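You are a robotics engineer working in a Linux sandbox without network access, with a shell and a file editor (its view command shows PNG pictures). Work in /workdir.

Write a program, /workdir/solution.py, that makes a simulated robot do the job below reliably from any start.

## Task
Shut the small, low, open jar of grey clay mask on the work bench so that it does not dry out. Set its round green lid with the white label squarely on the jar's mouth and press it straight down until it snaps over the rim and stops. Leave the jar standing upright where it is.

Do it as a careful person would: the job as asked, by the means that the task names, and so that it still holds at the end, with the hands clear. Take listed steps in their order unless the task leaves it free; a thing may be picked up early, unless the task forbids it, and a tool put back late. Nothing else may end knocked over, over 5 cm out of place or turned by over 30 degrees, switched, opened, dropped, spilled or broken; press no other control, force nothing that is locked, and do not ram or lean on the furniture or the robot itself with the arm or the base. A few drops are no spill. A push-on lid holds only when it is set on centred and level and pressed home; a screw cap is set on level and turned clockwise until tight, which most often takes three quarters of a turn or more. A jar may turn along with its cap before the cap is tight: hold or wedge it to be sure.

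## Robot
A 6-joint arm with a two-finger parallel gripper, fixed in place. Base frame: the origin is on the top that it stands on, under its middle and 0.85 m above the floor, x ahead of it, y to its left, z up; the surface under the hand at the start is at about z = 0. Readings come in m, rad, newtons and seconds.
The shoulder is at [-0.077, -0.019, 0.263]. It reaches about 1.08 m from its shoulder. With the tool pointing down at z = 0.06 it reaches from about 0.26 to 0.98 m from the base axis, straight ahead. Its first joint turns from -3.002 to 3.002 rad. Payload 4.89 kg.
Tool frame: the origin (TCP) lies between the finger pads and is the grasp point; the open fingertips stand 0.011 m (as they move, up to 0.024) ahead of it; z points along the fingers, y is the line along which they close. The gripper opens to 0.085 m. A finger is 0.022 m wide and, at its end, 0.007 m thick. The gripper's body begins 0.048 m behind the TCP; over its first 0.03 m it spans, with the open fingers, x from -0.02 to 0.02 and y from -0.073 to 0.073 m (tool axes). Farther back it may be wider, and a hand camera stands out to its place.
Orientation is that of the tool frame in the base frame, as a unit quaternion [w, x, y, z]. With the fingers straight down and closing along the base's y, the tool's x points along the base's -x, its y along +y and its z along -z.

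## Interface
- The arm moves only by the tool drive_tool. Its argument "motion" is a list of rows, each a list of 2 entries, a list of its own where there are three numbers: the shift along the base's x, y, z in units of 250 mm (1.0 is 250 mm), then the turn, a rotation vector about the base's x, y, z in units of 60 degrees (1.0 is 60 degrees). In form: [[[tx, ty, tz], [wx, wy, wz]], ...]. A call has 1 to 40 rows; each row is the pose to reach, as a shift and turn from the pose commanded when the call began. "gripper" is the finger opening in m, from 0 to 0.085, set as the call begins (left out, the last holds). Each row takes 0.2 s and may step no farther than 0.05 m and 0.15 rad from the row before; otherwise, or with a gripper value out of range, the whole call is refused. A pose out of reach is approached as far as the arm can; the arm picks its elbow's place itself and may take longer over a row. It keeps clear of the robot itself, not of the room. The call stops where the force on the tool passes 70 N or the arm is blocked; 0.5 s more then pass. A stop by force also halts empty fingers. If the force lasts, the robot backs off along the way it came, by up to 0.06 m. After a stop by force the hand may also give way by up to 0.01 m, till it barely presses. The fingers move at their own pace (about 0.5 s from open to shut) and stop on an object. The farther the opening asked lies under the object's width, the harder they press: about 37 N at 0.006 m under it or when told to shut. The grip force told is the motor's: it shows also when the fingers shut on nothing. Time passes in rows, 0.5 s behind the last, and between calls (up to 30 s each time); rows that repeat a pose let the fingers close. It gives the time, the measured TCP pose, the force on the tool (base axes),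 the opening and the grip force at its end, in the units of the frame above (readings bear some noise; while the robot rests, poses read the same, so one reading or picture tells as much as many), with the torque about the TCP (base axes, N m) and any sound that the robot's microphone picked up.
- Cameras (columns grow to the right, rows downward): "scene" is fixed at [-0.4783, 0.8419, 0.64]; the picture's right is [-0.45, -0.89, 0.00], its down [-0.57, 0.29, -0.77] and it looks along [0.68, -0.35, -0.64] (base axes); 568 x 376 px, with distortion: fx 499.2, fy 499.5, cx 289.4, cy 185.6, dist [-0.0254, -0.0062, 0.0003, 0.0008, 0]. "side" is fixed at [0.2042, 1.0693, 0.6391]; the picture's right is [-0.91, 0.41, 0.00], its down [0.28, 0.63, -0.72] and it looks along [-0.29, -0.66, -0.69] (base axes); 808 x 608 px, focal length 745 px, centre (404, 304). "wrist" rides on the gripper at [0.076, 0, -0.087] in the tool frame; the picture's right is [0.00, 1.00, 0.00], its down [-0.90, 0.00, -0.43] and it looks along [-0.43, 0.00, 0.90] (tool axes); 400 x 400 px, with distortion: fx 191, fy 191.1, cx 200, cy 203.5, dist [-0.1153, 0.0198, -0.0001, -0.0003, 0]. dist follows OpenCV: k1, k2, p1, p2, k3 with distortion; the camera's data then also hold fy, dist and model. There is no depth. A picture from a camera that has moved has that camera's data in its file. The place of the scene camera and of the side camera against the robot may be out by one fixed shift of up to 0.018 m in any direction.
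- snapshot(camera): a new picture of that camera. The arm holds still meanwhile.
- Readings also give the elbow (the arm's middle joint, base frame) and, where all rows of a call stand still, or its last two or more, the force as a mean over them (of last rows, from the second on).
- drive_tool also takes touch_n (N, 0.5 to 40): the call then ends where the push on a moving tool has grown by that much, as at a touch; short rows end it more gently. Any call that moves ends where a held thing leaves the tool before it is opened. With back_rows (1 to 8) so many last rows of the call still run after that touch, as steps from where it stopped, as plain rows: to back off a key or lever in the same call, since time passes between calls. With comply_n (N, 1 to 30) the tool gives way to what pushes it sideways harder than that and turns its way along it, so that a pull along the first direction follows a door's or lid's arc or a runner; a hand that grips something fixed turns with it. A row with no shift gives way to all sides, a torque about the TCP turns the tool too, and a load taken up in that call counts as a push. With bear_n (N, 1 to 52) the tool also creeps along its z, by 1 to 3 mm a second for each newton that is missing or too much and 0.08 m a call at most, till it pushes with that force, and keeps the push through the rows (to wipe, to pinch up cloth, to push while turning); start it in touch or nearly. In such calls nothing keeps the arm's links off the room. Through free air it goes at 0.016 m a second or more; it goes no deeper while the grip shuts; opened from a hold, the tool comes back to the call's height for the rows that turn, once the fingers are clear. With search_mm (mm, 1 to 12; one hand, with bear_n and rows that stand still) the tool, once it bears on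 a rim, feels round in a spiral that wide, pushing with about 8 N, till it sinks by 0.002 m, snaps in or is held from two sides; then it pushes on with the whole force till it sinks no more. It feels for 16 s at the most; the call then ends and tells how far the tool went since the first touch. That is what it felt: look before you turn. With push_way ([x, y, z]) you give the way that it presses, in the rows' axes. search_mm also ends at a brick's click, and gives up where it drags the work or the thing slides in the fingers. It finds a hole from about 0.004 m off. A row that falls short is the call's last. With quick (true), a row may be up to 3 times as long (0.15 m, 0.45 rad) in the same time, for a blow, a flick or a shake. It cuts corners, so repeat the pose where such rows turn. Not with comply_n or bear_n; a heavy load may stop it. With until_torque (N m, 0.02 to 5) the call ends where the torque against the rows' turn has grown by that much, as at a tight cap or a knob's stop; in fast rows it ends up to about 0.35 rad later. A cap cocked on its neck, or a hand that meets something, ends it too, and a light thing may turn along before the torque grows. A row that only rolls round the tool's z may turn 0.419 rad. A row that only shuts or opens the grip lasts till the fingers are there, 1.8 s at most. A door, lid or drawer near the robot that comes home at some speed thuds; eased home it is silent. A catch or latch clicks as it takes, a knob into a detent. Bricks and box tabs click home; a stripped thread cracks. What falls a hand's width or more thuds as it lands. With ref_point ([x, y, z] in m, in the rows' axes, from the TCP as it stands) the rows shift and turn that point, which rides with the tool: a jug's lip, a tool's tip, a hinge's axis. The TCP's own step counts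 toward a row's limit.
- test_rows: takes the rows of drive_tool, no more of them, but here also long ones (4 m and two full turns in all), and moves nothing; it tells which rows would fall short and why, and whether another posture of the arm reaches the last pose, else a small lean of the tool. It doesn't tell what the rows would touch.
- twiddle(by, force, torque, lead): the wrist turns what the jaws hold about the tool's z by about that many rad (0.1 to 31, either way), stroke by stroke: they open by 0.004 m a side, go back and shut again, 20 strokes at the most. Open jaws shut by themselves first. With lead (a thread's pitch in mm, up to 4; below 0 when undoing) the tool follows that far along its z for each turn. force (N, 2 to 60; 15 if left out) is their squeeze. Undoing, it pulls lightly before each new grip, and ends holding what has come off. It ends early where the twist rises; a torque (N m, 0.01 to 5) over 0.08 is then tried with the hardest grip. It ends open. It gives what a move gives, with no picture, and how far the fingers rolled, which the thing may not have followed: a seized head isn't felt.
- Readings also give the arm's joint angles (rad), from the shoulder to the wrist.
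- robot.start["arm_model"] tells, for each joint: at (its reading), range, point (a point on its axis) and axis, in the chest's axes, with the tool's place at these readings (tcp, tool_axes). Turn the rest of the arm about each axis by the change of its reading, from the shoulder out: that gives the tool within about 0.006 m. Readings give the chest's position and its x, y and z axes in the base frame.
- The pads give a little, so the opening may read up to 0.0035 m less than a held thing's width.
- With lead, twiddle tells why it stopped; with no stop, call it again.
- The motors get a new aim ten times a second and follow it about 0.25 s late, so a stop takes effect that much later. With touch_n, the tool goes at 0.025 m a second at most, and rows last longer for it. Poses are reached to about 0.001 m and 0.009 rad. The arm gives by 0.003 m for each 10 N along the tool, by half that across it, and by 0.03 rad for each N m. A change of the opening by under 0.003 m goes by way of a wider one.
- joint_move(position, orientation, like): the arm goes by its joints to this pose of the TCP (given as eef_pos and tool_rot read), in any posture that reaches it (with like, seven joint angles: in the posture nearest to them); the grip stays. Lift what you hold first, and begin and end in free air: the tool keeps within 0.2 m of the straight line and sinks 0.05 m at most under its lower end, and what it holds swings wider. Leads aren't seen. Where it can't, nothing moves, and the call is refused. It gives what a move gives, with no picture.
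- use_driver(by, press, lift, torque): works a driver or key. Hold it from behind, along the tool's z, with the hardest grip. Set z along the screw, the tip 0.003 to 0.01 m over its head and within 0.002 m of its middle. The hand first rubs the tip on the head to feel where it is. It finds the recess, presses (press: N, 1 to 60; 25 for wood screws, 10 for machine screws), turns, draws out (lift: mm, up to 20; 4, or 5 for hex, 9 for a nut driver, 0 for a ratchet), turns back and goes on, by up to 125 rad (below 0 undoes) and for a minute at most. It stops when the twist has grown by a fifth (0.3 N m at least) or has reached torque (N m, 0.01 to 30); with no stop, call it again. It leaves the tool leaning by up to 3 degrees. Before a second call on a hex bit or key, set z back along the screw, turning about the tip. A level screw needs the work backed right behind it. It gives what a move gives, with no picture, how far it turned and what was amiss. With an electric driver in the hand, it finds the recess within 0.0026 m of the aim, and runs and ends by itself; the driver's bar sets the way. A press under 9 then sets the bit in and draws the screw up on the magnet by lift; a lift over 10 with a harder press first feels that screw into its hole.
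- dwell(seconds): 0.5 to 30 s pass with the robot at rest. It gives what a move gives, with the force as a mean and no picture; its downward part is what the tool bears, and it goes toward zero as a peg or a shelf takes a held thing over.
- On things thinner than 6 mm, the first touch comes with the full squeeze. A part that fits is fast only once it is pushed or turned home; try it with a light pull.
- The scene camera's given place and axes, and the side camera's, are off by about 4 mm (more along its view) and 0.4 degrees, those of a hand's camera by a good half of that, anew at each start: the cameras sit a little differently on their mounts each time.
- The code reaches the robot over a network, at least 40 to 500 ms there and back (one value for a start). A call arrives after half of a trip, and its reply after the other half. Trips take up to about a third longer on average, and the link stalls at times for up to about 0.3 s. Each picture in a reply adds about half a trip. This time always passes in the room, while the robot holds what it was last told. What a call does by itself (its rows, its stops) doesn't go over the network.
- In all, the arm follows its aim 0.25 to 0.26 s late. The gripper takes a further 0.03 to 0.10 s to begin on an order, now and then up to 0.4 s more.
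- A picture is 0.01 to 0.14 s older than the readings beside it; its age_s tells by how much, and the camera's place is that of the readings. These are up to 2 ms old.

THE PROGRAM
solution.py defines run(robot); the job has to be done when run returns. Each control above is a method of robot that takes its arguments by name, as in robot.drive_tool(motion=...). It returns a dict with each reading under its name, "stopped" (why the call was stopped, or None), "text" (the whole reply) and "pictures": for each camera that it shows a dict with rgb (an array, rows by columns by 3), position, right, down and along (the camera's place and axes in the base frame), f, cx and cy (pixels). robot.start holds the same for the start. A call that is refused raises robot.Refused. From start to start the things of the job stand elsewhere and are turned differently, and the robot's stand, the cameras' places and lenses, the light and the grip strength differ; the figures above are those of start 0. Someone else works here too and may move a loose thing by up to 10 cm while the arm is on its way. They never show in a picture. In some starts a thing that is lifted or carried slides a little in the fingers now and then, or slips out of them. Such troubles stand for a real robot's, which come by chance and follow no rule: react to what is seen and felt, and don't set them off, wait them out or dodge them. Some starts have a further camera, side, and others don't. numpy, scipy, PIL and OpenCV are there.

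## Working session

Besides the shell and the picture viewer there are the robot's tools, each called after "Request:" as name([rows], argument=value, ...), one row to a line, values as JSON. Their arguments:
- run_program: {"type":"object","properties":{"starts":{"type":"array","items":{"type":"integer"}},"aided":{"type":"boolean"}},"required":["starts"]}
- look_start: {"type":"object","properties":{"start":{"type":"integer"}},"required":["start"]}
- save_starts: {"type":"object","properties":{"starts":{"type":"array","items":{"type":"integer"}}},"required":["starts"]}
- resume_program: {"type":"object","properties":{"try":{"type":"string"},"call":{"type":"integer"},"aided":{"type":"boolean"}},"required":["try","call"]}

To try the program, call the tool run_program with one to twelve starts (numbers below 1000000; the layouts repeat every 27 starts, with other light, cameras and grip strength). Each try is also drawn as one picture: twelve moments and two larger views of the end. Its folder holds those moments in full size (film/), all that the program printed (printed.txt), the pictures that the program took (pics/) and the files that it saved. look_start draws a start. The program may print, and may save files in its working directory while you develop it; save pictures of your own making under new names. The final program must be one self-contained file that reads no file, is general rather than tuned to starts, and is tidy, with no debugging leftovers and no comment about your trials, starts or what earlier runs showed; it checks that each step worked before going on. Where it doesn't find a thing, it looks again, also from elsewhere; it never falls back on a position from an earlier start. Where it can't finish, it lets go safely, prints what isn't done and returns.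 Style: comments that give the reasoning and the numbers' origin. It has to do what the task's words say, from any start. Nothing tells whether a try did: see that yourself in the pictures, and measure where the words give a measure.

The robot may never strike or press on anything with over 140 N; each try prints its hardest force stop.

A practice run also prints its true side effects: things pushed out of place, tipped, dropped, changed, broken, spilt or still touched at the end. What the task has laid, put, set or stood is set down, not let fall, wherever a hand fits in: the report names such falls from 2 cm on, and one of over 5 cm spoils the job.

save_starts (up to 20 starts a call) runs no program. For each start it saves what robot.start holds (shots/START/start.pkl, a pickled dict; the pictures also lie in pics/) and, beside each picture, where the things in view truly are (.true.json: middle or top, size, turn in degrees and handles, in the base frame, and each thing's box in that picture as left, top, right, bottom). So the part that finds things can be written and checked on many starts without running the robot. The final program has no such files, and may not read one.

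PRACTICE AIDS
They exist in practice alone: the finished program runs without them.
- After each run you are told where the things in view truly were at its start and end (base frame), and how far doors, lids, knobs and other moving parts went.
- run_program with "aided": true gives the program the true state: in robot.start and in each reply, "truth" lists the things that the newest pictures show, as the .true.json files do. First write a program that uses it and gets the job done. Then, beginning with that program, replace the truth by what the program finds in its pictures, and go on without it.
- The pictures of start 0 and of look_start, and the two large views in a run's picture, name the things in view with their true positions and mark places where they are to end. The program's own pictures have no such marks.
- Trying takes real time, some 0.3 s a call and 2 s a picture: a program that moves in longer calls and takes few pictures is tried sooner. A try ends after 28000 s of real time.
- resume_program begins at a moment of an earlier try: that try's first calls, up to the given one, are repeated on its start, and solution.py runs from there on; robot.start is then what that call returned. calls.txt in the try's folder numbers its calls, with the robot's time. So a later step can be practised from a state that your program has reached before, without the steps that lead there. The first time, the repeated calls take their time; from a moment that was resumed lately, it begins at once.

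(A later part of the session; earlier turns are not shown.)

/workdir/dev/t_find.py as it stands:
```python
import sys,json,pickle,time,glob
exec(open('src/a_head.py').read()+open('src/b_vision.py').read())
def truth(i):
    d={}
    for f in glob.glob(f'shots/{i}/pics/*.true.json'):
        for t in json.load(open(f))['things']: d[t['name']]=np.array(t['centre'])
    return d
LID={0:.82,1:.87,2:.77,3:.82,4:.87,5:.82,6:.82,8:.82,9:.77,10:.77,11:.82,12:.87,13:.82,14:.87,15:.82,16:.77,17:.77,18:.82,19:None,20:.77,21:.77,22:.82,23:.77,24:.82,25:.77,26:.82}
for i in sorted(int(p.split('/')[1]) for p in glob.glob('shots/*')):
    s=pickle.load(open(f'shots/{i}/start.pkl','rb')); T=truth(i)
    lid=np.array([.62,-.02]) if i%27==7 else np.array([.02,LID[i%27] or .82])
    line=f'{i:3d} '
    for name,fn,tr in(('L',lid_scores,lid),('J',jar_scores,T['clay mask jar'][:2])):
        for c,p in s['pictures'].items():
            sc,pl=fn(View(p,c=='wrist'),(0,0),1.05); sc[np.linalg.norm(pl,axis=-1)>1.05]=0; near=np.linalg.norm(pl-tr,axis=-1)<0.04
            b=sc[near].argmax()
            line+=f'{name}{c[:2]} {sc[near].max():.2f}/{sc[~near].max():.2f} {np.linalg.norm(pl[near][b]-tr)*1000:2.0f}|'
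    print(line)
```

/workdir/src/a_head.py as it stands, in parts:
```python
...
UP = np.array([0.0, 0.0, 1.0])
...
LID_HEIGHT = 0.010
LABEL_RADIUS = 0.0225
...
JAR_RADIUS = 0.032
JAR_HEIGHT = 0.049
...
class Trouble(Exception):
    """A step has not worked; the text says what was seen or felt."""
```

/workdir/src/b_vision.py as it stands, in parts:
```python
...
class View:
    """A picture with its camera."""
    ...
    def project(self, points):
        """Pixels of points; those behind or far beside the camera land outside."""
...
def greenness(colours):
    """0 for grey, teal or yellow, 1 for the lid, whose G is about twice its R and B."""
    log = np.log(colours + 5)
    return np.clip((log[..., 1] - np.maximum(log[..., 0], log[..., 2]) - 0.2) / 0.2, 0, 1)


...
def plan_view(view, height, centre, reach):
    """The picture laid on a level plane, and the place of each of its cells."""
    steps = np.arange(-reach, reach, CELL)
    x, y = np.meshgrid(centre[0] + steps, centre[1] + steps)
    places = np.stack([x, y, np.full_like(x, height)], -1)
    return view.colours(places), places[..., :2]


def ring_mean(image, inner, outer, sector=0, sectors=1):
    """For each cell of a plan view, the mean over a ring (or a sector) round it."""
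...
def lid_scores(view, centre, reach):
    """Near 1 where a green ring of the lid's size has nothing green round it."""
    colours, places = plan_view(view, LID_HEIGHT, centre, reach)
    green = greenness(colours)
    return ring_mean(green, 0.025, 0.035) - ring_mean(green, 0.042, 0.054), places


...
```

View /workdir/dev/j.png

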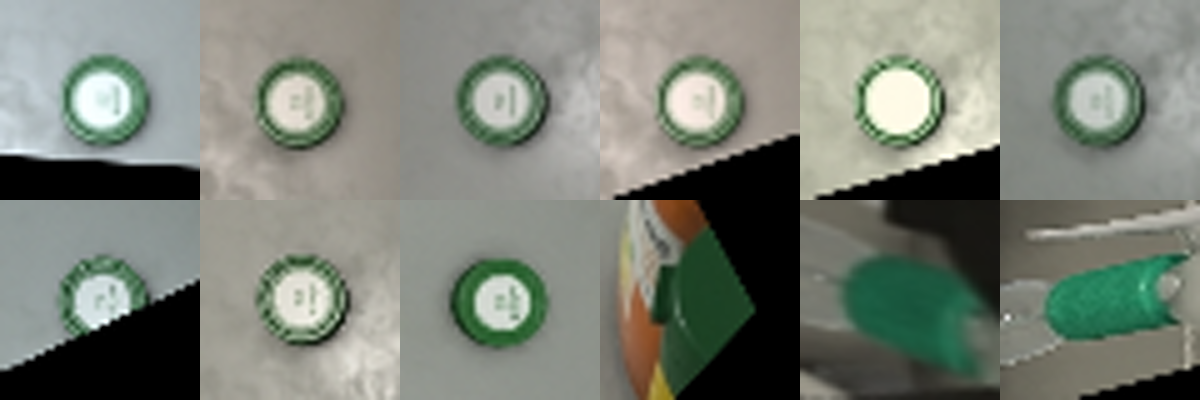

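```bash
cd /workdir; python3 - <<'E'
s=open('src/b_vision.py').read()
s=s.replace('''    """0 for grey, teal or yellow, 1 for the lid, whose G is about twice its R and B."""
    log = np.log(colours + 5)
    return np.clip((log[..., 1] - np.maximum(log[..., 0], log[..., 2]) - 0.2) / 0.2, 0, 1)
''','''    """0 for grey, teal or yellow; 1 for the lid, even where glare leaves its G
    only a fifth over its R and B."""
    red, green, blue = np.moveaxis(np.log(colours + 5), -1, 0)
    return np.clip((green - np.maximum(red, blue) - 0.4 * abs(red - blue) - 0.07) / 0.1, 0, 1)
''')
s=s.replace('''    """Near 1 where a green ring of the lid's size has nothing green round it."""
    colours, places = plan_view(view, LID_HEIGHT, centre, reach)
    green = greenness(colours)
    return ring_mean(green, 0.025, 0.035) - ring_mean(green, 0.042, 0.054), places
''','''    """Near 1 where a green ring of the lid's size has no green in or round it."""
    colours, places = plan_view(view, LID_HEIGHT, centre, reach)
    green = greenness(colours)
    stray = np.maximum(ring_mean(green, 0.042, 0.054), ring_mean(green, 0, 0.016))
    return ring_mean(green, 0.025, 0.035) - stray, places
''')
s+='''def spokes(centre, normal, radii, count):
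    """Points (count x radii x 3) on the spokes of a wheel."""
    first = np.cross(normal, [0.0, 1.0, 0.0])
    first /= np.linalg.norm(first)
    angles = np.linspace(0, 2 * np.pi, count, endpoint=False)[:, None]
    ways = np.cos(angles) * first + np.sin(angles) * np.cross(normal, first)
    return centre + ways[:, None] * radii[:, None]


def fit_label(view, centre, normal=UP):
    """The label's middle and normal from its outline, or None if it isn't there.

    The guess must lie within the label. The distance follows from the label's
    known size and the tilt from its ellipse.
    """
    radii = np.arange(0.008, 0.038, 0.0001)
    for _ in range(4):
        points = spokes(centre, normal, radii, 90)
        colours = view.colours(points, cv2.INTER_CUBIC)
        # The edge is the steep fall of R + B that has 4 mm of green behind it;
        # the print on the label is too thin for that.
        fall = -ndimage.gaussian_filter1d(colours[..., 0] + colours[..., 2], 4, order=1)
        behind = ndimage.minimum_filter1d(np.roll(greenness(colours), -35, 1), 40)
        steep = fall * (behind > 0.5)
        steep[:, -55:] = 0
        found = steep.max(1) > max(1.0, 0.3 * np.median(steep.max(1)))
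        if found.sum() < 55:
            return None
        rays = view.rays(view.project(points[found, steep.argmax(1)[found]]))

        def misses(guess):
            way = np.append(guess[3:], 1.0)
            along = (guess[:3] - view.position) @ way / (rays @ way)
            hits = view.position + rays * along[:, None]
            return np.linalg.norm(hits - guess[:3], axis=1) - LABEL_RADIUS

        fit = least_squares(misses, [*centre, *normal[:2] / normal[2]], loss="cauchy",
                            f_scale=0.0003, x_scale=[0.001] * 3 + [0.03] * 2)
        centre = fit.x[:3]
        normal = np.append(fit.x[3:], 1.0) / np.hypot(1.0, np.hypot(*fit.x[3:]))
    return (centre, normal) if (abs(fit.fun) < 0.0005).sum() >= 50 else None


'''
open('src/b_vision.py','w').write(s)
E
cat > src/c_map.py <<'E'
# ---------------------------------------------------------------- the map

CLEAR_ROWS = 226    # of the hand camera's picture; the open fingers begin below
MARGIN = (30, 25)   # pixels by which that part grows when it is straightened
NEARNESS = np.linspace(1 / 1.1, 1 / 0.17, 110)  # 1/depth, in steps of about a pixel
MISMATCH = 0.12     # cap on the difference of log brightness, for hidden points


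def straightened(view):
    """The picture's fine detail without distortion (NaN outside), and its matrix."""
    matrix = view.matrix.copy()
    matrix[:2, 2] += MARGIN
    width = view.rgb.shape[1]
    x, y = cv2.initUndistortRectifyMap(view.matrix, view.dist, None, matrix,
                                       (width + 2 * MARGIN[0], CLEAR_ROWS + MARGIN[1]),
                                       cv2.CV_32FC1)
    log = np.log(np.maximum(cv2.remap(view.rgb, x, y, cv2.INTER_CUBIC), 0) + 20)
    # Shade and sheen move with the hand, so most of the broad tones are taken out.
    detail = cv2.GaussianBlur(log, (0, 0), 0.6) - 0.7 * cv2.GaussianBlur(log, (0, 0), 4)
    detail[(x < 2) | (x > width - 3) | (y < 4) | (y > CLEAR_ROWS)] = np.nan
    return detail, matrix


def sweep(view, detail, matrix, others):
    """1/depth of the pixels on edges that match the other pictures at one depth only."""
    costs = []
    for nearness in NEARNESS:
        total, count = 0.25 * MISMATCH, np.float32(0.5)
        for other, other_detail in others:
            shift = np.outer(other.axes @ (view.position - other.position), UP) * nearness
            warp = matrix @ (other.axes @ view.axes.T + shift) @ np.linalg.inv(matrix)
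            seen = cv2.warpPerspective(other_detail, warp, detail.shape[1::-1],
                                       flags=cv2.INTER_LINEAR | cv2.WARP_INVERSE_MAP,
                                       borderValue=(np.nan,) * 3)
            miss = cv2.transform(cv2.absdiff(seen, detail), np.full((1, 3), 1 / 3))
            miss = cv2.GaussianBlur(miss, (5, 5), 1.5)
            total = total + np.where(np.isfinite(miss), np.minimum(miss, MISMATCH), 0)
            count = count + np.isfinite(miss)
        costs.append(np.where(count > 2, total / count, MISMATCH))
    costs = np.array(costs)
    best = costs.argmin(0).clip(1, len(costs) - 2)
    before, least, after = (np.take_along_axis(costs, best[None] + k, 0)[0] for k in (-1, 0, 1))
    rival = np.where(abs(np.arange(len(costs))[:, None, None] - best) > 4, costs, MISMATCH).min(0)
    between = 0.5 * (before - after) / np.maximum(before + after - 2 * least, 1e-6)
    slope = np.hypot(*(cv2.Sobel(detail, cv2.CV_32F, *d) for d in ((1, 0), (0, 1)))).max(2) / 8
    sure = (least < 0.85 * rival) & (slope > 0.015) & (abs(between) <= 0.5)
    return np.where(sure, NEARNESS[best] + between * (NEARNESS[1] - NEARNESS[0]), np.nan)


def stereo(views):
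    """Points on edges and print, each borne out by the depths of two more views."""
    details, matrices = zip(*map(straightened, views))
    matrix = matrices[0]
    depths = []
    for view, detail in zip(views, details):
        order = np.argsort([np.linalg.norm(v.position - view.position) for v in views])
        depths.append(sweep(view, detail, matrix, [(views[k], details[k]) for k in order[1:5]]))
    cloud = []
    for view, nearness in zip(views, depths):
        y, x = np.nonzero(np.isfinite(nearness))
        local = np.c_[x, y, np.ones(len(x))] @ np.linalg.inv(matrix).T / nearness[y, x, None]
        points = view.position + local @ view.axes
        votes = 0
        for other, its_nearness in zip(views, depths):
            seen = (points - other.position) @ other.axes.T @ matrix.T
            there = ndimage.map_coordinates(its_nearness, (seen[:, 1::-1] / seen[:, 2:]).T,
                                            order=0, cval=np.nan)
            votes = votes + (abs(there - 1 / seen[:, 2]) < 0.06)
        cloud.append(points[votes >= 3])
    return np.concatenate(cloud)


# The arm, from robot.start["arm_model"].
BASE = np.array([0.06, 0.0, 0.263])     # on the first axis, at the shoulder's height
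UPPER_ARM, FOREARM = 0.425, 0.392
FOREARM_SIDE, TOOL_SIDE = 0.007, 0.134  # to the left of the first axis
WRIST_LINK, TOOL_LINK = 0.100, 0.242
LINK_RADIUS = 0.041

# Balls (x, y, z, radius in tool axes) that hold the open hand, sized from the
# robot's description and pictures: fingers, body, camera, and the box opposite it.
HAND = np.array(
    [(0, side * y, z, r) for side in (-1, 1) for y, z, r in (
        (0.047, 0.004, 0.012), (0.049, -0.016, 0.013), (0.055, -0.036, 0.018),
        (0.053, -0.062, 0.023), (0.055, -0.086, 0.018), (0.025, -0.07, 0.025))]
    + [(0, 0, -z, LINK_RADIUS) for z in np.linspace(0.10, 0.275, 8)]
    + [(0.078, 0, -0.10, 0.028), (0.05, 0, -0.12, 0.022)]
    + [(-0.04, 0, -0.11, 0.025), (-0.04, 0, -0.135, 0.025)]
    # and the lid between the fingertips
    + [(x, y, 0.012, 0.015) for x in (-0.02, 0.02) for y in (-0.012, 0.012)])


def tool_axes(poses):
    """Rotation matrices of poses: the tool points down, turned by yaw, then leant."""
    poses = np.asarray(poses)
    c, s, zero = np.cos(poses[..., 5]), np.sin(poses[..., 5]), np.zeros(poses.shape[:-1])
    down = np.stack([c, s, zero, s, -c, zero, zero, zero, zero - 1], -1)
    lean = Rotation.from_rotvec(np.stack([poses[..., 3], poses[..., 4], zero], -1))
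    return lean.as_matrix() @ down.reshape(*zero.shape, 3, 3)


def arm_balls(poses):
    """Middles and radii of balls round hand, wrist and forearm; and which poses
    the arm reaches in its starting posture."""
    axes = tool_axes(poses)
    hand = poses[:, None, :3] + HAND[:, :3] @ axes.transpose(0, 2, 1)
    third = poses[:, :3] - TOOL_LINK * axes[:, :, 2]    # the wrist's joints, from the tool back
    x, y, _ = (third - BASE).T
    span = np.maximum(np.hypot(x, y), 0.2)
    heading = np.arctan2(y, x) - np.arcsin(TOOL_SIDE / span)
    ahead = np.c_[np.cos(heading), np.sin(heading), 0 * heading]
    left = np.cross(UP, ahead)
    link = np.cross(axes[:, :, 2], left)
    link /= np.linalg.norm(link, axis=1, keepdims=True)
    second = third - WRIST_LINK * link
    first = second - (TOOL_SIDE - FOREARM_SIDE) * left
    out, high = ((first - BASE) * ahead).sum(1), first[:, 2] - BASE[2]
    far = np.hypot(out, high)
    rise = np.arctan2(high, out) + np.arccos(np.clip(
        (UPPER_ARM ** 2 + far ** 2 - FOREARM ** 2) / (2 * UPPER_ARM * far), -1, 1))
    elbow = BASE + FOREARM_SIDE * left + UPPER_ARM * (
        np.cos(rise)[:, None] * ahead + np.sin(rise)[:, None] * UP)
    # Each joint's housing juts out 0.03 beyond the next link.
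    links = [a[:, None] + (b - a)[:, None] * np.linspace(0, 1, n + 1)[1:, None] for a, b, n in (
        (third, second - 0.03 * link, 5), (second, first - 0.03 * left, 6), (first, elbow, 12))]
    balls = np.concatenate([hand, *links], 1)
    radii = np.r_[HAND[:, 3], np.full(balls.shape[1] - len(HAND), LINK_RADIUS)]
    # The last joint ends at 3.05; a lean turns it by up to 0.2 more than reckoned here.
    reached = ((far < UPPER_ARM + FOREARM - 0.006) & (span > 0.28)
               & (abs(heading + np.pi - poses[:, 5]) < 2.8))
    return balls, radii, reached


class Room:
    """Distances to what stereo has seen."""

    VOXEL = 0.0075
    TALLEST = 0.36      # what is seen below this stands on the bench

    def __init__(self, points, eye, lid, jar):
        self.jar = jar

        def away(place):
            return np.linalg.norm(points[:, :2] - place[:2], axis=1)

        # Leave out the bench with its depth noise, the robot and the job's two things.
        points = points[(points[:, 2] > 0.018) & (away(BASE) > 0.25)
                        & ((away(lid) > 0.05) | (points[:, 2] > 0.04))
                        & ((away(jar) > 0.05) | (points[:, 2] > 0.075))]
        # A real edge gives dozens of points to the centimetre, a false match few.
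        points = points[cKDTree(points).query_ball_point(points, 0.01, return_length=True) >= 15]
        # What hangs higher, like a shelf, shows only its front: fill in behind it.
        high = points[points[:, 2] > self.TALLEST]
        behind = (high - eye) * [1, 1, 0]
        behind /= np.linalg.norm(behind, axis=1, keepdims=True)
        points = np.concatenate([points] + [high + behind * d for d in np.arange(0, 0.25, 0.01)])

        places = np.array([BASE[:2], lid, jar])
        self.corner = np.append(places.min(0) - 0.4, 0.0)
        shape = ((np.append(places.max(0) + 0.4, 0.8) - self.corner) / self.VOXEL).astype(int)
        cells = np.round((points - self.corner) / self.VOXEL).astype(int)
        solid = np.zeros(shape, bool)
        solid[tuple(cells[((cells >= 0) & (cells < shape)).all(1)].T)] = True
        level = int(self.TALLEST / self.VOXEL)
        solid[..., level::-1] = np.logical_or.accumulate(solid[..., level::-1], axis=2)
        solid[..., level + 1:] = np.logical_or.accumulate(solid[..., level + 1:], axis=2)
        self.distances = ndimage.distance_transform_edt(~solid, self.VOXEL).astype(np.float32)

    def clearance(self, poses, mind_jar=True):
        """The least gap between arm and room at each pose; -0.1 out of reach."""
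        balls, radii, reached = arm_balls(np.atleast_2d(poses))
        cells = np.moveaxis((balls - self.corner) / self.VOXEL, -1, 0)
        gaps = ndimage.map_coordinates(self.distances, cells, order=1, mode="nearest")
        if mind_jar:
            beside = np.linalg.norm(balls[..., :2] - self.jar, axis=-1) - JAR_RADIUS
            gaps = np.minimum(gaps, np.hypot(np.maximum(beside, 0),
                                             np.maximum(balls[..., 2] - JAR_HEIGHT, 0)))
        return np.where(reached, (gaps - radii).min(1), -0.1)


# ---------------------------------------------------------------- ways

SWING = np.array([1, 1, 1, 0.25, 0.25, 0.09])   # how far wrist and camera go per unit of pose
ROOMY = 0.035       # a gap that needs no widening
TIGHT = 0.008       # the least gap: map and arm are each good to about 0.004
LOWEST = 0.06       # of the TCP on a way; a leaning lid hangs 0.035 lower
MOST_LEAN = 0.55


def legs_cost(room, starts, ends):
    """For straight legs: their cost and least gap. Short, low and roomy is cheap;
    low, because a lid that slips out should not fall far."""
    lengths = np.linalg.norm((ends - starts) * SWING, axis=1)
    counts = (lengths / 0.01).astype(int) + 1
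    firsts = np.cumsum(counts) - counts
    leg = np.repeat(np.arange(len(counts)), counts)
    share = (np.arange(len(leg)) - firsts[leg] + 0.5) / counts[leg]
    poses = starts[leg] + (ends - starts)[leg] * share[:, None]
    gaps = np.concatenate([room.clearance(part)
                           for part in np.array_split(poses, len(poses) // 20000 + 1)])
    rate = (1 + 4 * poses[:, 2] + 30 * np.maximum(1 - gaps / ROOMY, 0) ** 2
            + 1000 * (gaps < TIGHT))
    return np.add.reduceat(rate, firsts) * lengths / counts, np.minimum.reduceat(gaps, firsts)


def plan_way(room, start, goal):
    """Poses to pass from start to goal: straight if there is room, else the best
    way through a net of random poses, which is then pulled taut."""
    ends = np.array([start, goal])
    at_ends = room.clearance(ends).min()
    if legs_cost(room, ends[:1], ends[1:])[1][0] >= min(ROOMY, at_ends - 0.001):
        return [goal]
    low = np.r_[ends[:, :2].min(0) - 0.2, LOWEST, -MOST_LEAN, -MOST_LEAN, ends[:, 5].min() - 1.2]
    high = np.r_[ends[:, :2].max(0) + 0.2, 0.42, MOST_LEAN, MOST_LEAN, ends[:, 5].max() + 1.2]
    random = np.random.default_rng(0)
    for count in (2000, 6000):
        # Half lie anywhere, half round the two ends, where the room is narrowest.
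        spread = random.normal(size=(count, 6)) * random.uniform(0.01, 0.07, (count, 1)) / SWING
        nodes = np.r_[random.uniform(low, high, (count, 6)),
                      np.clip(ends[random.integers(2, size=count)] + spread + [0, 0, 0.04, 0, 0, 0],
                              low, high)]
        nodes = np.r_[ends, nodes[room.clearance(nodes) > TIGHT]]
        near = cKDTree(nodes * SWING).query(nodes * SWING, min(11, len(nodes)))[1]
        pairs = np.c_[np.repeat(near[:, 0], near.shape[1] - 1), near[:, 1:].ravel()]
        a, b = np.unique(np.sort(np.r_[pairs, [(0, 1)]]), axis=0).T
        net = coo_matrix((legs_cost(room, nodes[a], nodes[b])[0], (a, b)), (len(nodes),) * 2)
        towards = dijkstra(net, directed=False, indices=1, return_predecessors=True)[1]
        chain = [0]
        while chain[-1] != 1:
            chain.append(towards[chain[-1]])
        way = pull_taut(room, nodes[chain], low, high, random)
        if legs_cost(room, way[:-1], way[1:])[1].min() >= min(TIGHT, at_ends - 0.001):
            return list(way[1:])
    raise Trouble("the map shows no clear way for the arm")


def pull_taut(room, way, low, high, random):
    """Drop or shift the way's corners one by one for as long as that pays."""
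    way = list(way)
    for size in np.geomspace(0.04, 0.004, 12):
        for k in range(len(way) - 2, 0, -1):
            before, corner, after = way[k - 1:k + 2]
            pulls = random.uniform(0, 1, (60, 1)) ** 2 * ((before + after) / 2 - corner)
            shifted = np.clip(corner + pulls + random.normal(size=(60, 6)) * size / SWING / 2,
                              low, high)
            tries = np.r_[[before, corner], shifted]
            costs = (legs_cost(room, np.tile(before, (len(tries), 1)), tries)[0]
                     + legs_cost(room, tries, np.tile(after, (len(tries), 1)))[0])
            if costs[0] < 1.01 * costs.min():
                del way[k]
            else:
                way[k] = tries[costs.argmin()]
    return np.array(way)


E
python3 dev/t_find.py | awk '{print}' | cut -c1-56 | paste - - | head -20
cat > dev/t_label.py <<'E'
import pickle
exec(open('src/a_head.py').read()+open('src/b_vision.py').read())
for run in ('003_start5','005_start32','005_start59'):
  L=pickle.load(open(f'runs/{run}/log.pkl','rb'))
  for i,r in enumerate(L):
    if 'eef_pos' in r: last=r
    if 'wrist' in r.get('pictures',{}):
        t=[t for t in r['truth'] if t['name']=='lid']
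        if not t: continue
        c=np.array(t[0]['centre'])+[0,0,0.004]; v=View(r['pictures']['wrist'],True)
        f=fit_label(v,c+[0.006,-0.005,0.003])
        if f is None: print(run,i,None); continue
        print(run,i,'d=%.3f'%np.linalg.norm(c-v.position),((f[0]-c)*1000).round(1),np.degrees(f[1][:2]).round(1),t[0]['tilt'],((f[0]-last['eef_pos'])*1000).round(1))
E
python3 dev/t_label.py
```

```text
  0 Lsc 0.91/0.16  6|Lwr 1.00/0.16  3|Lsi 0.76/0.12 12|J	  1 Lsc 0.98/0.14  4|Lwr 0.00/0.09 20|Lsi 0.96/0.16  2|J
  2 Lsc 0.98/0.13  7|Lwr 0.00/0.09 36|Lsi 0.73/0.15  8|J	  3 Lsc 0.96/0.14  8|Lwr 0.94/0.14  6|Lsi 0.92/0.16 12|J
  4 Lsc 0.97/0.12 16|Lwr 0.96/0.15  2|Lsi 0.91/0.14 16|J	  5 Lsc 0.92/0.20 17|Lwr 0.89/0.13  6|Lsi 0.99/0.13  6|J
  6 Lsc 0.98/0.15 15|Lwr 0.99/0.18  6|Lsi 0.99/0.15 12|J	  7 Lsc 0.97/0.14 18|Lwr 0.76/0.19  3|Lsi 0.96/0.14 14|J
  8 Lsc 0.99/0.12  6|Lwr 0.99/0.15  3|Lsi 0.90/0.13 12|J	  9 Lsc 0.98/0.14 16|Lwr 0.99/0.24  2|Lsi 0.64/0.11  4|J
 10 Lsc 0.97/0.14  4|Lwr 0.00/0.01 38|Lsi 0.88/0.16  2|J	 11 Lsc 0.91/0.13  6|Lwr 0.98/0.14 12|Lsi 0.95/0.14  3|J
 12 Lsc 0.68/0.12  2|Lwr 0.00/0.03 30|Lsi 0.95/0.14  4|J	 13 Lsc 0.99/0.13 21|Lwr 0.99/0.16  6|Lsi 0.70/0.14  3|J
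 14 Lsc 0.94/0.13  4|Lwr 0.00/0.11  2|Lsi 0.81/0.11  4|J	 15 Lsc 0.94/0.15 12|Lwr 0.00/0.04 22|Lsi 0.72/0.19 23|J
 16 Lsc 1.00/0.18  7|Lwr 1.00/0.19  4|Lsi 1.00/0.14 16|J	 17 Lsc 1.00/0.14  6|Lwr 0.98/0.13  4|Lsi 0.99/0.14 13|J
 18 Lsc 1.00/0.18 10|Lwr 1.00/0.13  3|Lsi 1.00/0.15 14|J	 19 Lsc 0.82/0.12  6|Lwr 0.99/0.15  6|Lsi 0.96/0.13  6|J
 20 Lsc 0.97/0.12  7|Lwr 0.00/0.09 16|Lsi 0.64/0.14  7|J	 21 Lsc 0.90/0.16  8|Lwr 0.91/0.12  2|Lsi 0.98/0.13  2|J
 22 Lsc 0.96/0.14 10|Lwr 0.25/0.18  6|Lsi 0.66/0.14  6|J	 23 Lsc 0.90/0.16 12|Lwr 0.41/0.20  4|Lsi 0.78/0.23  4|J
 24 Lsc 0.99/0.15 10|Lwr 0.00/0.02 39|Lsi 0.99/0.13  6|J	 25 Lsc 0.97/0.12  2|Lwr 0.00/0.10 26|Lsi 0.74/0.10  7|J
 26 Lsc 0.90/0.15  3|Lwr 0.99/0.13  3|Lsi 0.91/0.12 10|J	 27 Lsc 0.98/0.15  6|Lwr 0.31/0.18  6|Lsi 0.92/0.12  3|J
 28 Lsc 0.98/0.12  8|Lwr 0.89/0.14  2|Lsi 0.99/0.13 10|J	 29 Lsc 0.94/0.19 13|Lwr 0.27/0.25  7|Lsi 0.98/0.13 14|J
 30 Lsc 0.69/0.10  3|Lwr 0.89/0.17  8|Lsi 0.93/0.14  3|J	 31 Lsc 0.97/0.16  8|Lwr 0.00/0.05 28|Lsi 0.90/0.13  4|J
 32 Lsc 0.94/0.13 10|Lwr 0.98/0.21  3|Lsi 0.96/0.15 10|J	 33 Lsc 0.99/0.15 14|Lwr 0.96/0.19  3|Lsi 0.82/0.13  6|J
 34 Lsc 0.81/0.19  3|Lwr 1.00/0.13  3|Lsi 0.87/0.24 15|J	 35 Lsc 0.97/0.17  6|Lwr 1.00/0.15  3|Lsi 0.91/0.13  6|J
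 36 Lsc 0.96/0.13  7|Lwr 0.82/0.17  2|Lsi 0.92/0.22  7|J	 37 Lsc 0.75/0.18 12|Lwr 0.00/0.14 16|Lsi 0.92/0.15  8|J
 38 Lsc 0.99/0.13  6|Lwr 0.98/0.15 14|Lsi 0.58/0.15  6|J	 39 Lsc 0.98/0.12 25|Lwr 0.95/0.13  4|Lsi 0.97/0.14 24|J
003_start5 0 d=0.387 [-0.2  0.9 -5.5] [-0.4 -0.2] 0 [ -68.7  216.3 -238.4]
003_start5 2 d=0.286 [-0.2  0.7 -4.7] [-0.6 -0.3] 0 [  -2.2   -2.5 -192.8]
003_start5 6 d=0.178 [ 0.2  1.  -3.7] [1.2 0.4] 0 [  0.8   3.4 -76.8]
003_start5 8 d=0.143 [ 1.   1.5 -4.9] [-0.   0.2] 0 [  2.6   2.3 -37.6]
003_start5 12 d=0.124 [ 1.4  1.5 -5. ] [-0.5  0.2] 0 [  1.7   1.3 -14.7]
003_start5 16 d=0.124 [ 1.3  1.5 -5. ] [-0.5  0.2] 0 [  1.8   1.5 -14.4]
003_start5 20 d=0.124 [ 1.6  1.9 -4.9] [-0.5  0.1] 0 [  1.8   2.  -14.2]
003_start5 22 d=0.124 [ 1.   1.2 -4.8] [-0.4  0.2] 0 [  1.9   1.4 -14.1]
003_start5 24 d=0.124 [ 1.1  2.  -5.1] [-0.6  0.3] 0 [  1.8   1.9 -14.4]
003_start5 41 d=0.118 [ 1.3  1.8 -4.7] [-0.   0.2] 0 [ 1.   1.8 -7. ]
003_start5 46 d=0.178 [ 0.3  1.4 -2.9] [1.  0.1] 0 [  1.3   3.  -74.4]
005_start32 2 d=0.198 [-1.3  2.7  2. ] [ 1.5 -0.1] 0 [  0.2   1.5 -91.1]
005_start32 10 d=0.123 [0.2 2.4 0.9] [-0.3 -0.2] 0 [-0.6  2.6 -8.1]
005_start32 19 d=0.123 [-0.2  2.8  0.5] [-0.2  0.2] 0 [-0.3  2.6 -7.8]
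005_start32 21 d=0.123 [0.2 3.  1.3] [-0.2 -0.2] 0 [-0.4  2.5 -7.8]
005_start32 32 d=0.124 [-0.5  2.1  1.4] [-0.3  0.3] 0 [-0.5  2.2 -7.8]
005_start32 34 d=0.123 [0.2 2.5 1.3] [-0.3 -0.2] 0 [-0.7  2.6 -8. ]
005_start32 46 d=0.123 [-0.3  2.7  0.5] [-0.6 -0.1] 0 [-0.5  3.1 -7.6]
005_start32 48 d=0.123 [-0.4  2.3  0.8] [-0.5 -0.6] 0 [-0.6  2.8 -7.8]
005_start32 60 d=0.122 [0.5 2.2 0.6] [-0.1 -0. ] 0 [-0.6  2.5 -7.6]
005_start32 62 d=0.123 [0.4 2.7 0.6] [-0.2 -0.6] 0 [-0.4  2.6 -7.6]
005_start32 69 d=0.123 [-0.1  2.2  0.9] [-0.3 -0.1] 0 [-0.1  2.5 -8. ]
005_start32 72 d=0.162 [-1.   3.2  1.7] [ 0.8 -0. ] 0 [ -1.2   2.5 -53.5]
005_start32 77 d=0.136 [-0.5  2.1  1.1] [-0.2  0.1] 0 [  0.3   4.6 -23.2]
005_start59 2 d=0.194 [-2.7 -1.6  0.3] [1.2 0.1] 0 [ -1.9  -1.5 -89.9]
005_start59 8 d=0.122 [-1.1 -0.7 -0.4] [-0.2  0.2] 0 [-2.  -1.3 -9. ]
005_start59 19 d=0.122 [-1.3 -0.7 -0.6] [-0.7  0.3] 0 [-1.7 -1.  -8.5]
005_start59 21 d=0.123 [-1.4 -1.5 -0.4] [-0.6  0.1] 0 [-1.8 -1.3 -8.5]
005_start59 33 d=0.122 [-1.5 -1.4 -0.2] [-1.9  1.3] 2 [-1.8 -1.4 -8.1]
005_start59 35 d=0.122 [-1.8 -1.5 -0.5] [-1.8  0.9] 2 [-1.7 -1.4 -8.5]
005_start59 46 d=0.122 [-1.8 -1.6  0.1] [-5.4  2.9] 6 [-1.9 -1.5 -7.2]
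005_start59 48 d=0.122 [-2.2 -1.   0.1] [-5.3  2.4] 6 [-2.  -1.1 -6.6]
005_start59 60 d=0.121 [-1.1 -1.2 -0. ] [-2.9  3.3] 4 [-1.9 -1.1 -6.9]
005_start59 62 d=0.121 [-1.6 -1.4 -0.5] [-3.   2.7] 4 [-1.9 -1.  -7. ]
005_start59 72 d=0.121 [-1.  -1.7 -0.7] [-0.6  1.6] 2 [-1.8 -1.2 -6.9]
005_start59 75 d=0.161 [-2.7 -1.   0.6] [0.8 0.2] 0 [ -2.9  -1.  -53.2]
005_start59 80 None
```

```bash
cd /workdir; ls; ls src dev runs; cat src/a_head.py src/b_vision.py
```

```text
dev
pics
runs
shots
solution.py
src
start0
dev:
base.py
body.py
c.png
collect.py
j.png
mvs.py
scene0.png
scene12.png
scene24.png
sheet.py
t2.py
t_find.py
t_label.py
vis.py
w.png

runs:
003_start5
004_start5
005_start32
005_start5
005_start59
006_start1
006_start10
006_start17
006_start4
006_start7
006_start9

src:
a_head.py
b_vision.py
c_map.py
"""Shut the jar of clay mask with its green push-on lid.

1. Find the lid, and fly the hand camera over the bench. Stereo between those
   pictures gives a map of all that the arm must not touch.
2. Choose the hand's turn and lean so that hand and wrist are clear of that map
   both at the lid and at the jar, and plan the ways between.
3. Grip the lid by its edge. Measure the held lid and the jar's rim in one
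   picture, so that the camera's mounting error drops out.
4. Lower the lid by touch, push it until it snaps, let go, press it home with
   the shut fingertips, draw back and check the result.

Lengths are in m, angles in rad, forces in N. A pose is the vector
(x, y, z, lean about x, lean about y, yaw) of the TCP in the base frame.
"""
import cv2
import numpy as np
from scipy import ndimage
from scipy.optimize import least_squares
from scipy.sparse import coo_matrix
from scipy.sparse.csgraph import dijkstra
from scipy.spatial import cKDTree
from scipy.spatial.transform import Rotation

UP = np.array([0.0, 0.0, 1.0])

# The two things, as measured. The bench top is z = 0.
LID_RADIUS = 0.036
LID_HEIGHT = 0.010
LABEL_RADIUS = 0.0225
LABEL_HEIGHT = 0.009        # over the lid's lower edge
JAR_RADIUS = 0.032
JAR_HEIGHT = 0.049
RIM_RADIUS = 0.031          # of the bright line along the top of the rim
CLAY_HEIGHT = 0.042
CLAY_TINT = np.array([-0.038, -0.102])  # log(R/G), log(B/G), less the bench's
SHUT_HEIGHT = 0.0435        # the lid's lower edge when it is home


class Trouble(Exception):
    """A step has not worked; the text says what was seen or felt."""


# ---------------------------------------------------------------- pictures

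class View:
    """A picture with its camera."""

    def __init__(self, picture, on_hand, lift=0.0):
        self.rgb = picture["rgb"].astype(np.float32)
        self.on_hand = on_hand
        self.position = np.array(picture["position"], float) + lift * UP
        # The axes come rounded, so make them square again.
        u, _, vt = np.linalg.svd([picture[k] for k in ("right", "down", "along")])
        self.axes = u @ vt
        self.matrix = np.array([[picture["f"], 0, picture["cx"]],
                                [0, picture.get("fy", picture["f"]), picture["cy"]],
                                [0, 0, 1.0]])
        self.dist = np.array(picture.get("dist", np.zeros(5)), float)

    def project(self, points):
        """Pixels of points; those behind or far beside the camera land outside."""
        local = (points - self.position) @ self.axes.T
        x, y = np.moveaxis(local[..., :2] / np.maximum(local[..., 2:], 1e-3), -1, 0)
        r2 = x * x + y * y
        k1, k2, p1, p2, k3 = self.dist
        gain = 1 + r2 * (k1 + r2 * (k2 + r2 * k3))
        bent = np.stack([x * gain + 2 * p1 * x * y + p2 * (r2 + 2 * x * x),
                         y * gain + 2 * p2 * x * y + p1 * (r2 + 2 * y * y)], -1)
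        pixels = bent * self.matrix.diagonal()[:2] + self.matrix[:2, 2]
        return np.where((r2 < 3.0)[..., None], pixels, -99.0)

    def colours(self, points, smooth=cv2.INTER_LINEAR):
        """Colours seen at a 2-d array of points; black outside the picture."""
        pixels = self.project(points).astype(np.float32)
        return np.maximum(cv2.remap(self.rgb, pixels, None, smooth), 0)

    def rays(self, pixels):
        flat = cv2.undistortPointsIter(
            pixels.reshape(-1, 1, 2).astype(float), self.matrix, self.dist, None, None,
            (cv2.TERM_CRITERIA_COUNT, 30, 0))[:, 0]
        return np.c_[flat, np.ones(len(flat))] @ self.axes


def greenness(colours):
    """0 for grey, teal or yellow; 1 for the lid, even where glare leaves its G
    only a fifth over its R and B."""
    red, green, blue = np.moveaxis(np.log(colours + 5), -1, 0)
    return np.clip((green - np.maximum(red, blue) - 0.4 * abs(red - blue) - 0.07) / 0.1, 0, 1)


CELL = 0.004    # of the plan views; about two pixels at the cameras' range


def plan_view(view, height, centre, reach):
    """The picture laid on a level plane, and the place of each of its cells."""
    steps = np.arange(-reach, reach, CELL)
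    x, y = np.meshgrid(centre[0] + steps, centre[1] + steps)
    places = np.stack([x, y, np.full_like(x, height)], -1)
    return view.colours(places), places[..., :2]


def ring_mean(image, inner, outer, sector=0, sectors=1):
    """For each cell of a plan view, the mean over a ring (or a sector) round it."""
    half = int(outer / CELL) + 1
    y, x = np.mgrid[-half:half + 1, -half:half + 1] * CELL
    part = np.floor((np.arctan2(y, x) / (2 * np.pi) % 1) * sectors)
    kernel = (np.hypot(x, y) >= inner) & (np.hypot(x, y) <= outer) & (part == sector)
    return cv2.filter2D(image, -1, (kernel / kernel.sum()).astype(np.float32))


def lid_scores(view, centre, reach):
    """Near 1 where a green ring of the lid's size has no green in or round it."""
    colours, places = plan_view(view, LID_HEIGHT, centre, reach)
    green = greenness(colours)
    stray = np.maximum(ring_mean(green, 0.042, 0.054), ring_mean(green, 0, 0.016))
    return ring_mean(green, 0.025, 0.035) - stray, places


def jar_scores(view, centre, reach):
    """Near 1 where an even disc has the clay's tint against all sides round it.

    Differences of log colour ratios depend neither on shade nor on colour cast.
    """
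    colours, places = plan_view(view, CLAY_HEIGHT, centre, reach)
    log = np.log(colours + 5)
    tint = log[..., [0, 2]] - log[..., [1]]

    def alike(difference):
        return np.exp(-0.5 * ((difference / np.float32([0.02, 0.035])) ** 2).sum(-1))

    middle = ring_mean(tint, 0, 0.016)
    outside = np.mean([alike(middle - ring_mean(tint, 0.037, 0.049, k, 8) - CLAY_TINT)
                       for k in range(8)], 0)
    inside = np.mean([alike(middle - ring_mean(tint, 0.012, 0.024, k, 8))
                      for k in range(8)], 0)
    return outside * inside ** 2, places


def find(scores_of, views, centre=(0.0, 0.0), reach=1.05):
    """The (x, y) on which the views agree best, or None."""
    sightings = []
    for view in views:
        scores, places = scores_of(view, centre, reach)
        scores[np.linalg.norm(places - centre, axis=-1) > reach] = 0
        best = np.unravel_index(scores.argmax(), scores.shape)
        if scores[best] > 0.45:
            near = np.linalg.norm(places - places[best], axis=-1) < 0.02
            weights = np.maximum(scores[near] - 0.7 * scores[best], 0)
            # A fixed camera's place may be out by 0.02, the hand's by 0.003.
            sightings.append((*np.average(places[near], 0, weights), scores[best],
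                              1.0 if view.on_hand else 0.03))
    if not sightings:
        return None
    sightings = np.array(sightings)
    places, scores, trust = sightings[:, :2], sightings[:, 2], sightings[:, 3]
    agree = np.linalg.norm(places[:, None] - places, axis=-1) < 0.035
    group = agree[(agree @ scores ** 2).argmax()]
    return np.average(places[group], 0, (scores * trust)[group])


def spokes(centre, normal, radii, count):
    """Points (count x radii x 3) on the spokes of a wheel."""
    first = np.cross(normal, [0.0, 1.0, 0.0])
    first /= np.linalg.norm(first)
    angles = np.linspace(0, 2 * np.pi, count, endpoint=False)[:, None]
    ways = np.cos(angles) * first + np.sin(angles) * np.cross(normal, first)
    return centre + ways[:, None] * radii[:, None]


def fit_label(view, centre, normal=UP):
    """The label's middle and normal from its outline, or None if it isn't there.

    The guess must lie within the label. The distance follows from the label's
    known size and the tilt from its ellipse.
    """
    radii = np.arange(0.008, 0.038, 0.0001)
    for _ in range(4):
        points = spokes(centre, normal, radii, 90)
        colours = view.colours(points, cv2.INTER_CUBIC)
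        # The edge is the steep fall of R + B that has 4 mm of green behind it;
        # the print on the label is too thin for that.
        fall = -ndimage.gaussian_filter1d(colours[..., 0] + colours[..., 2], 4, order=1)
        behind = ndimage.minimum_filter1d(np.roll(greenness(colours), -35, 1), 40)
        steep = fall * (behind > 0.5)
        steep[:, -55:] = 0
        found = steep.max(1) > max(1.0, 0.3 * np.median(steep.max(1)))
        if found.sum() < 55:
            return None
        rays = view.rays(view.project(points[found, steep.argmax(1)[found]]))

        def misses(guess):
            way = np.append(guess[3:], 1.0)
            along = (guess[:3] - view.position) @ way / (rays @ way)
            hits = view.position + rays * along[:, None]
            return np.linalg.norm(hits - guess[:3], axis=1) - LABEL_RADIUS

        fit = least_squares(misses, [*centre, *normal[:2] / normal[2]], loss="cauchy",
                            f_scale=0.0003, x_scale=[0.001] * 3 + [0.03] * 2)
        centre = fit.x[:3]
        normal = np.append(fit.x[3:], 1.0) / np.hypot(1.0, np.hypot(*fit.x[3:]))
    return (centre, normal) if (abs(fit.fun) < 0.0005).sum() >= 50 else None
```

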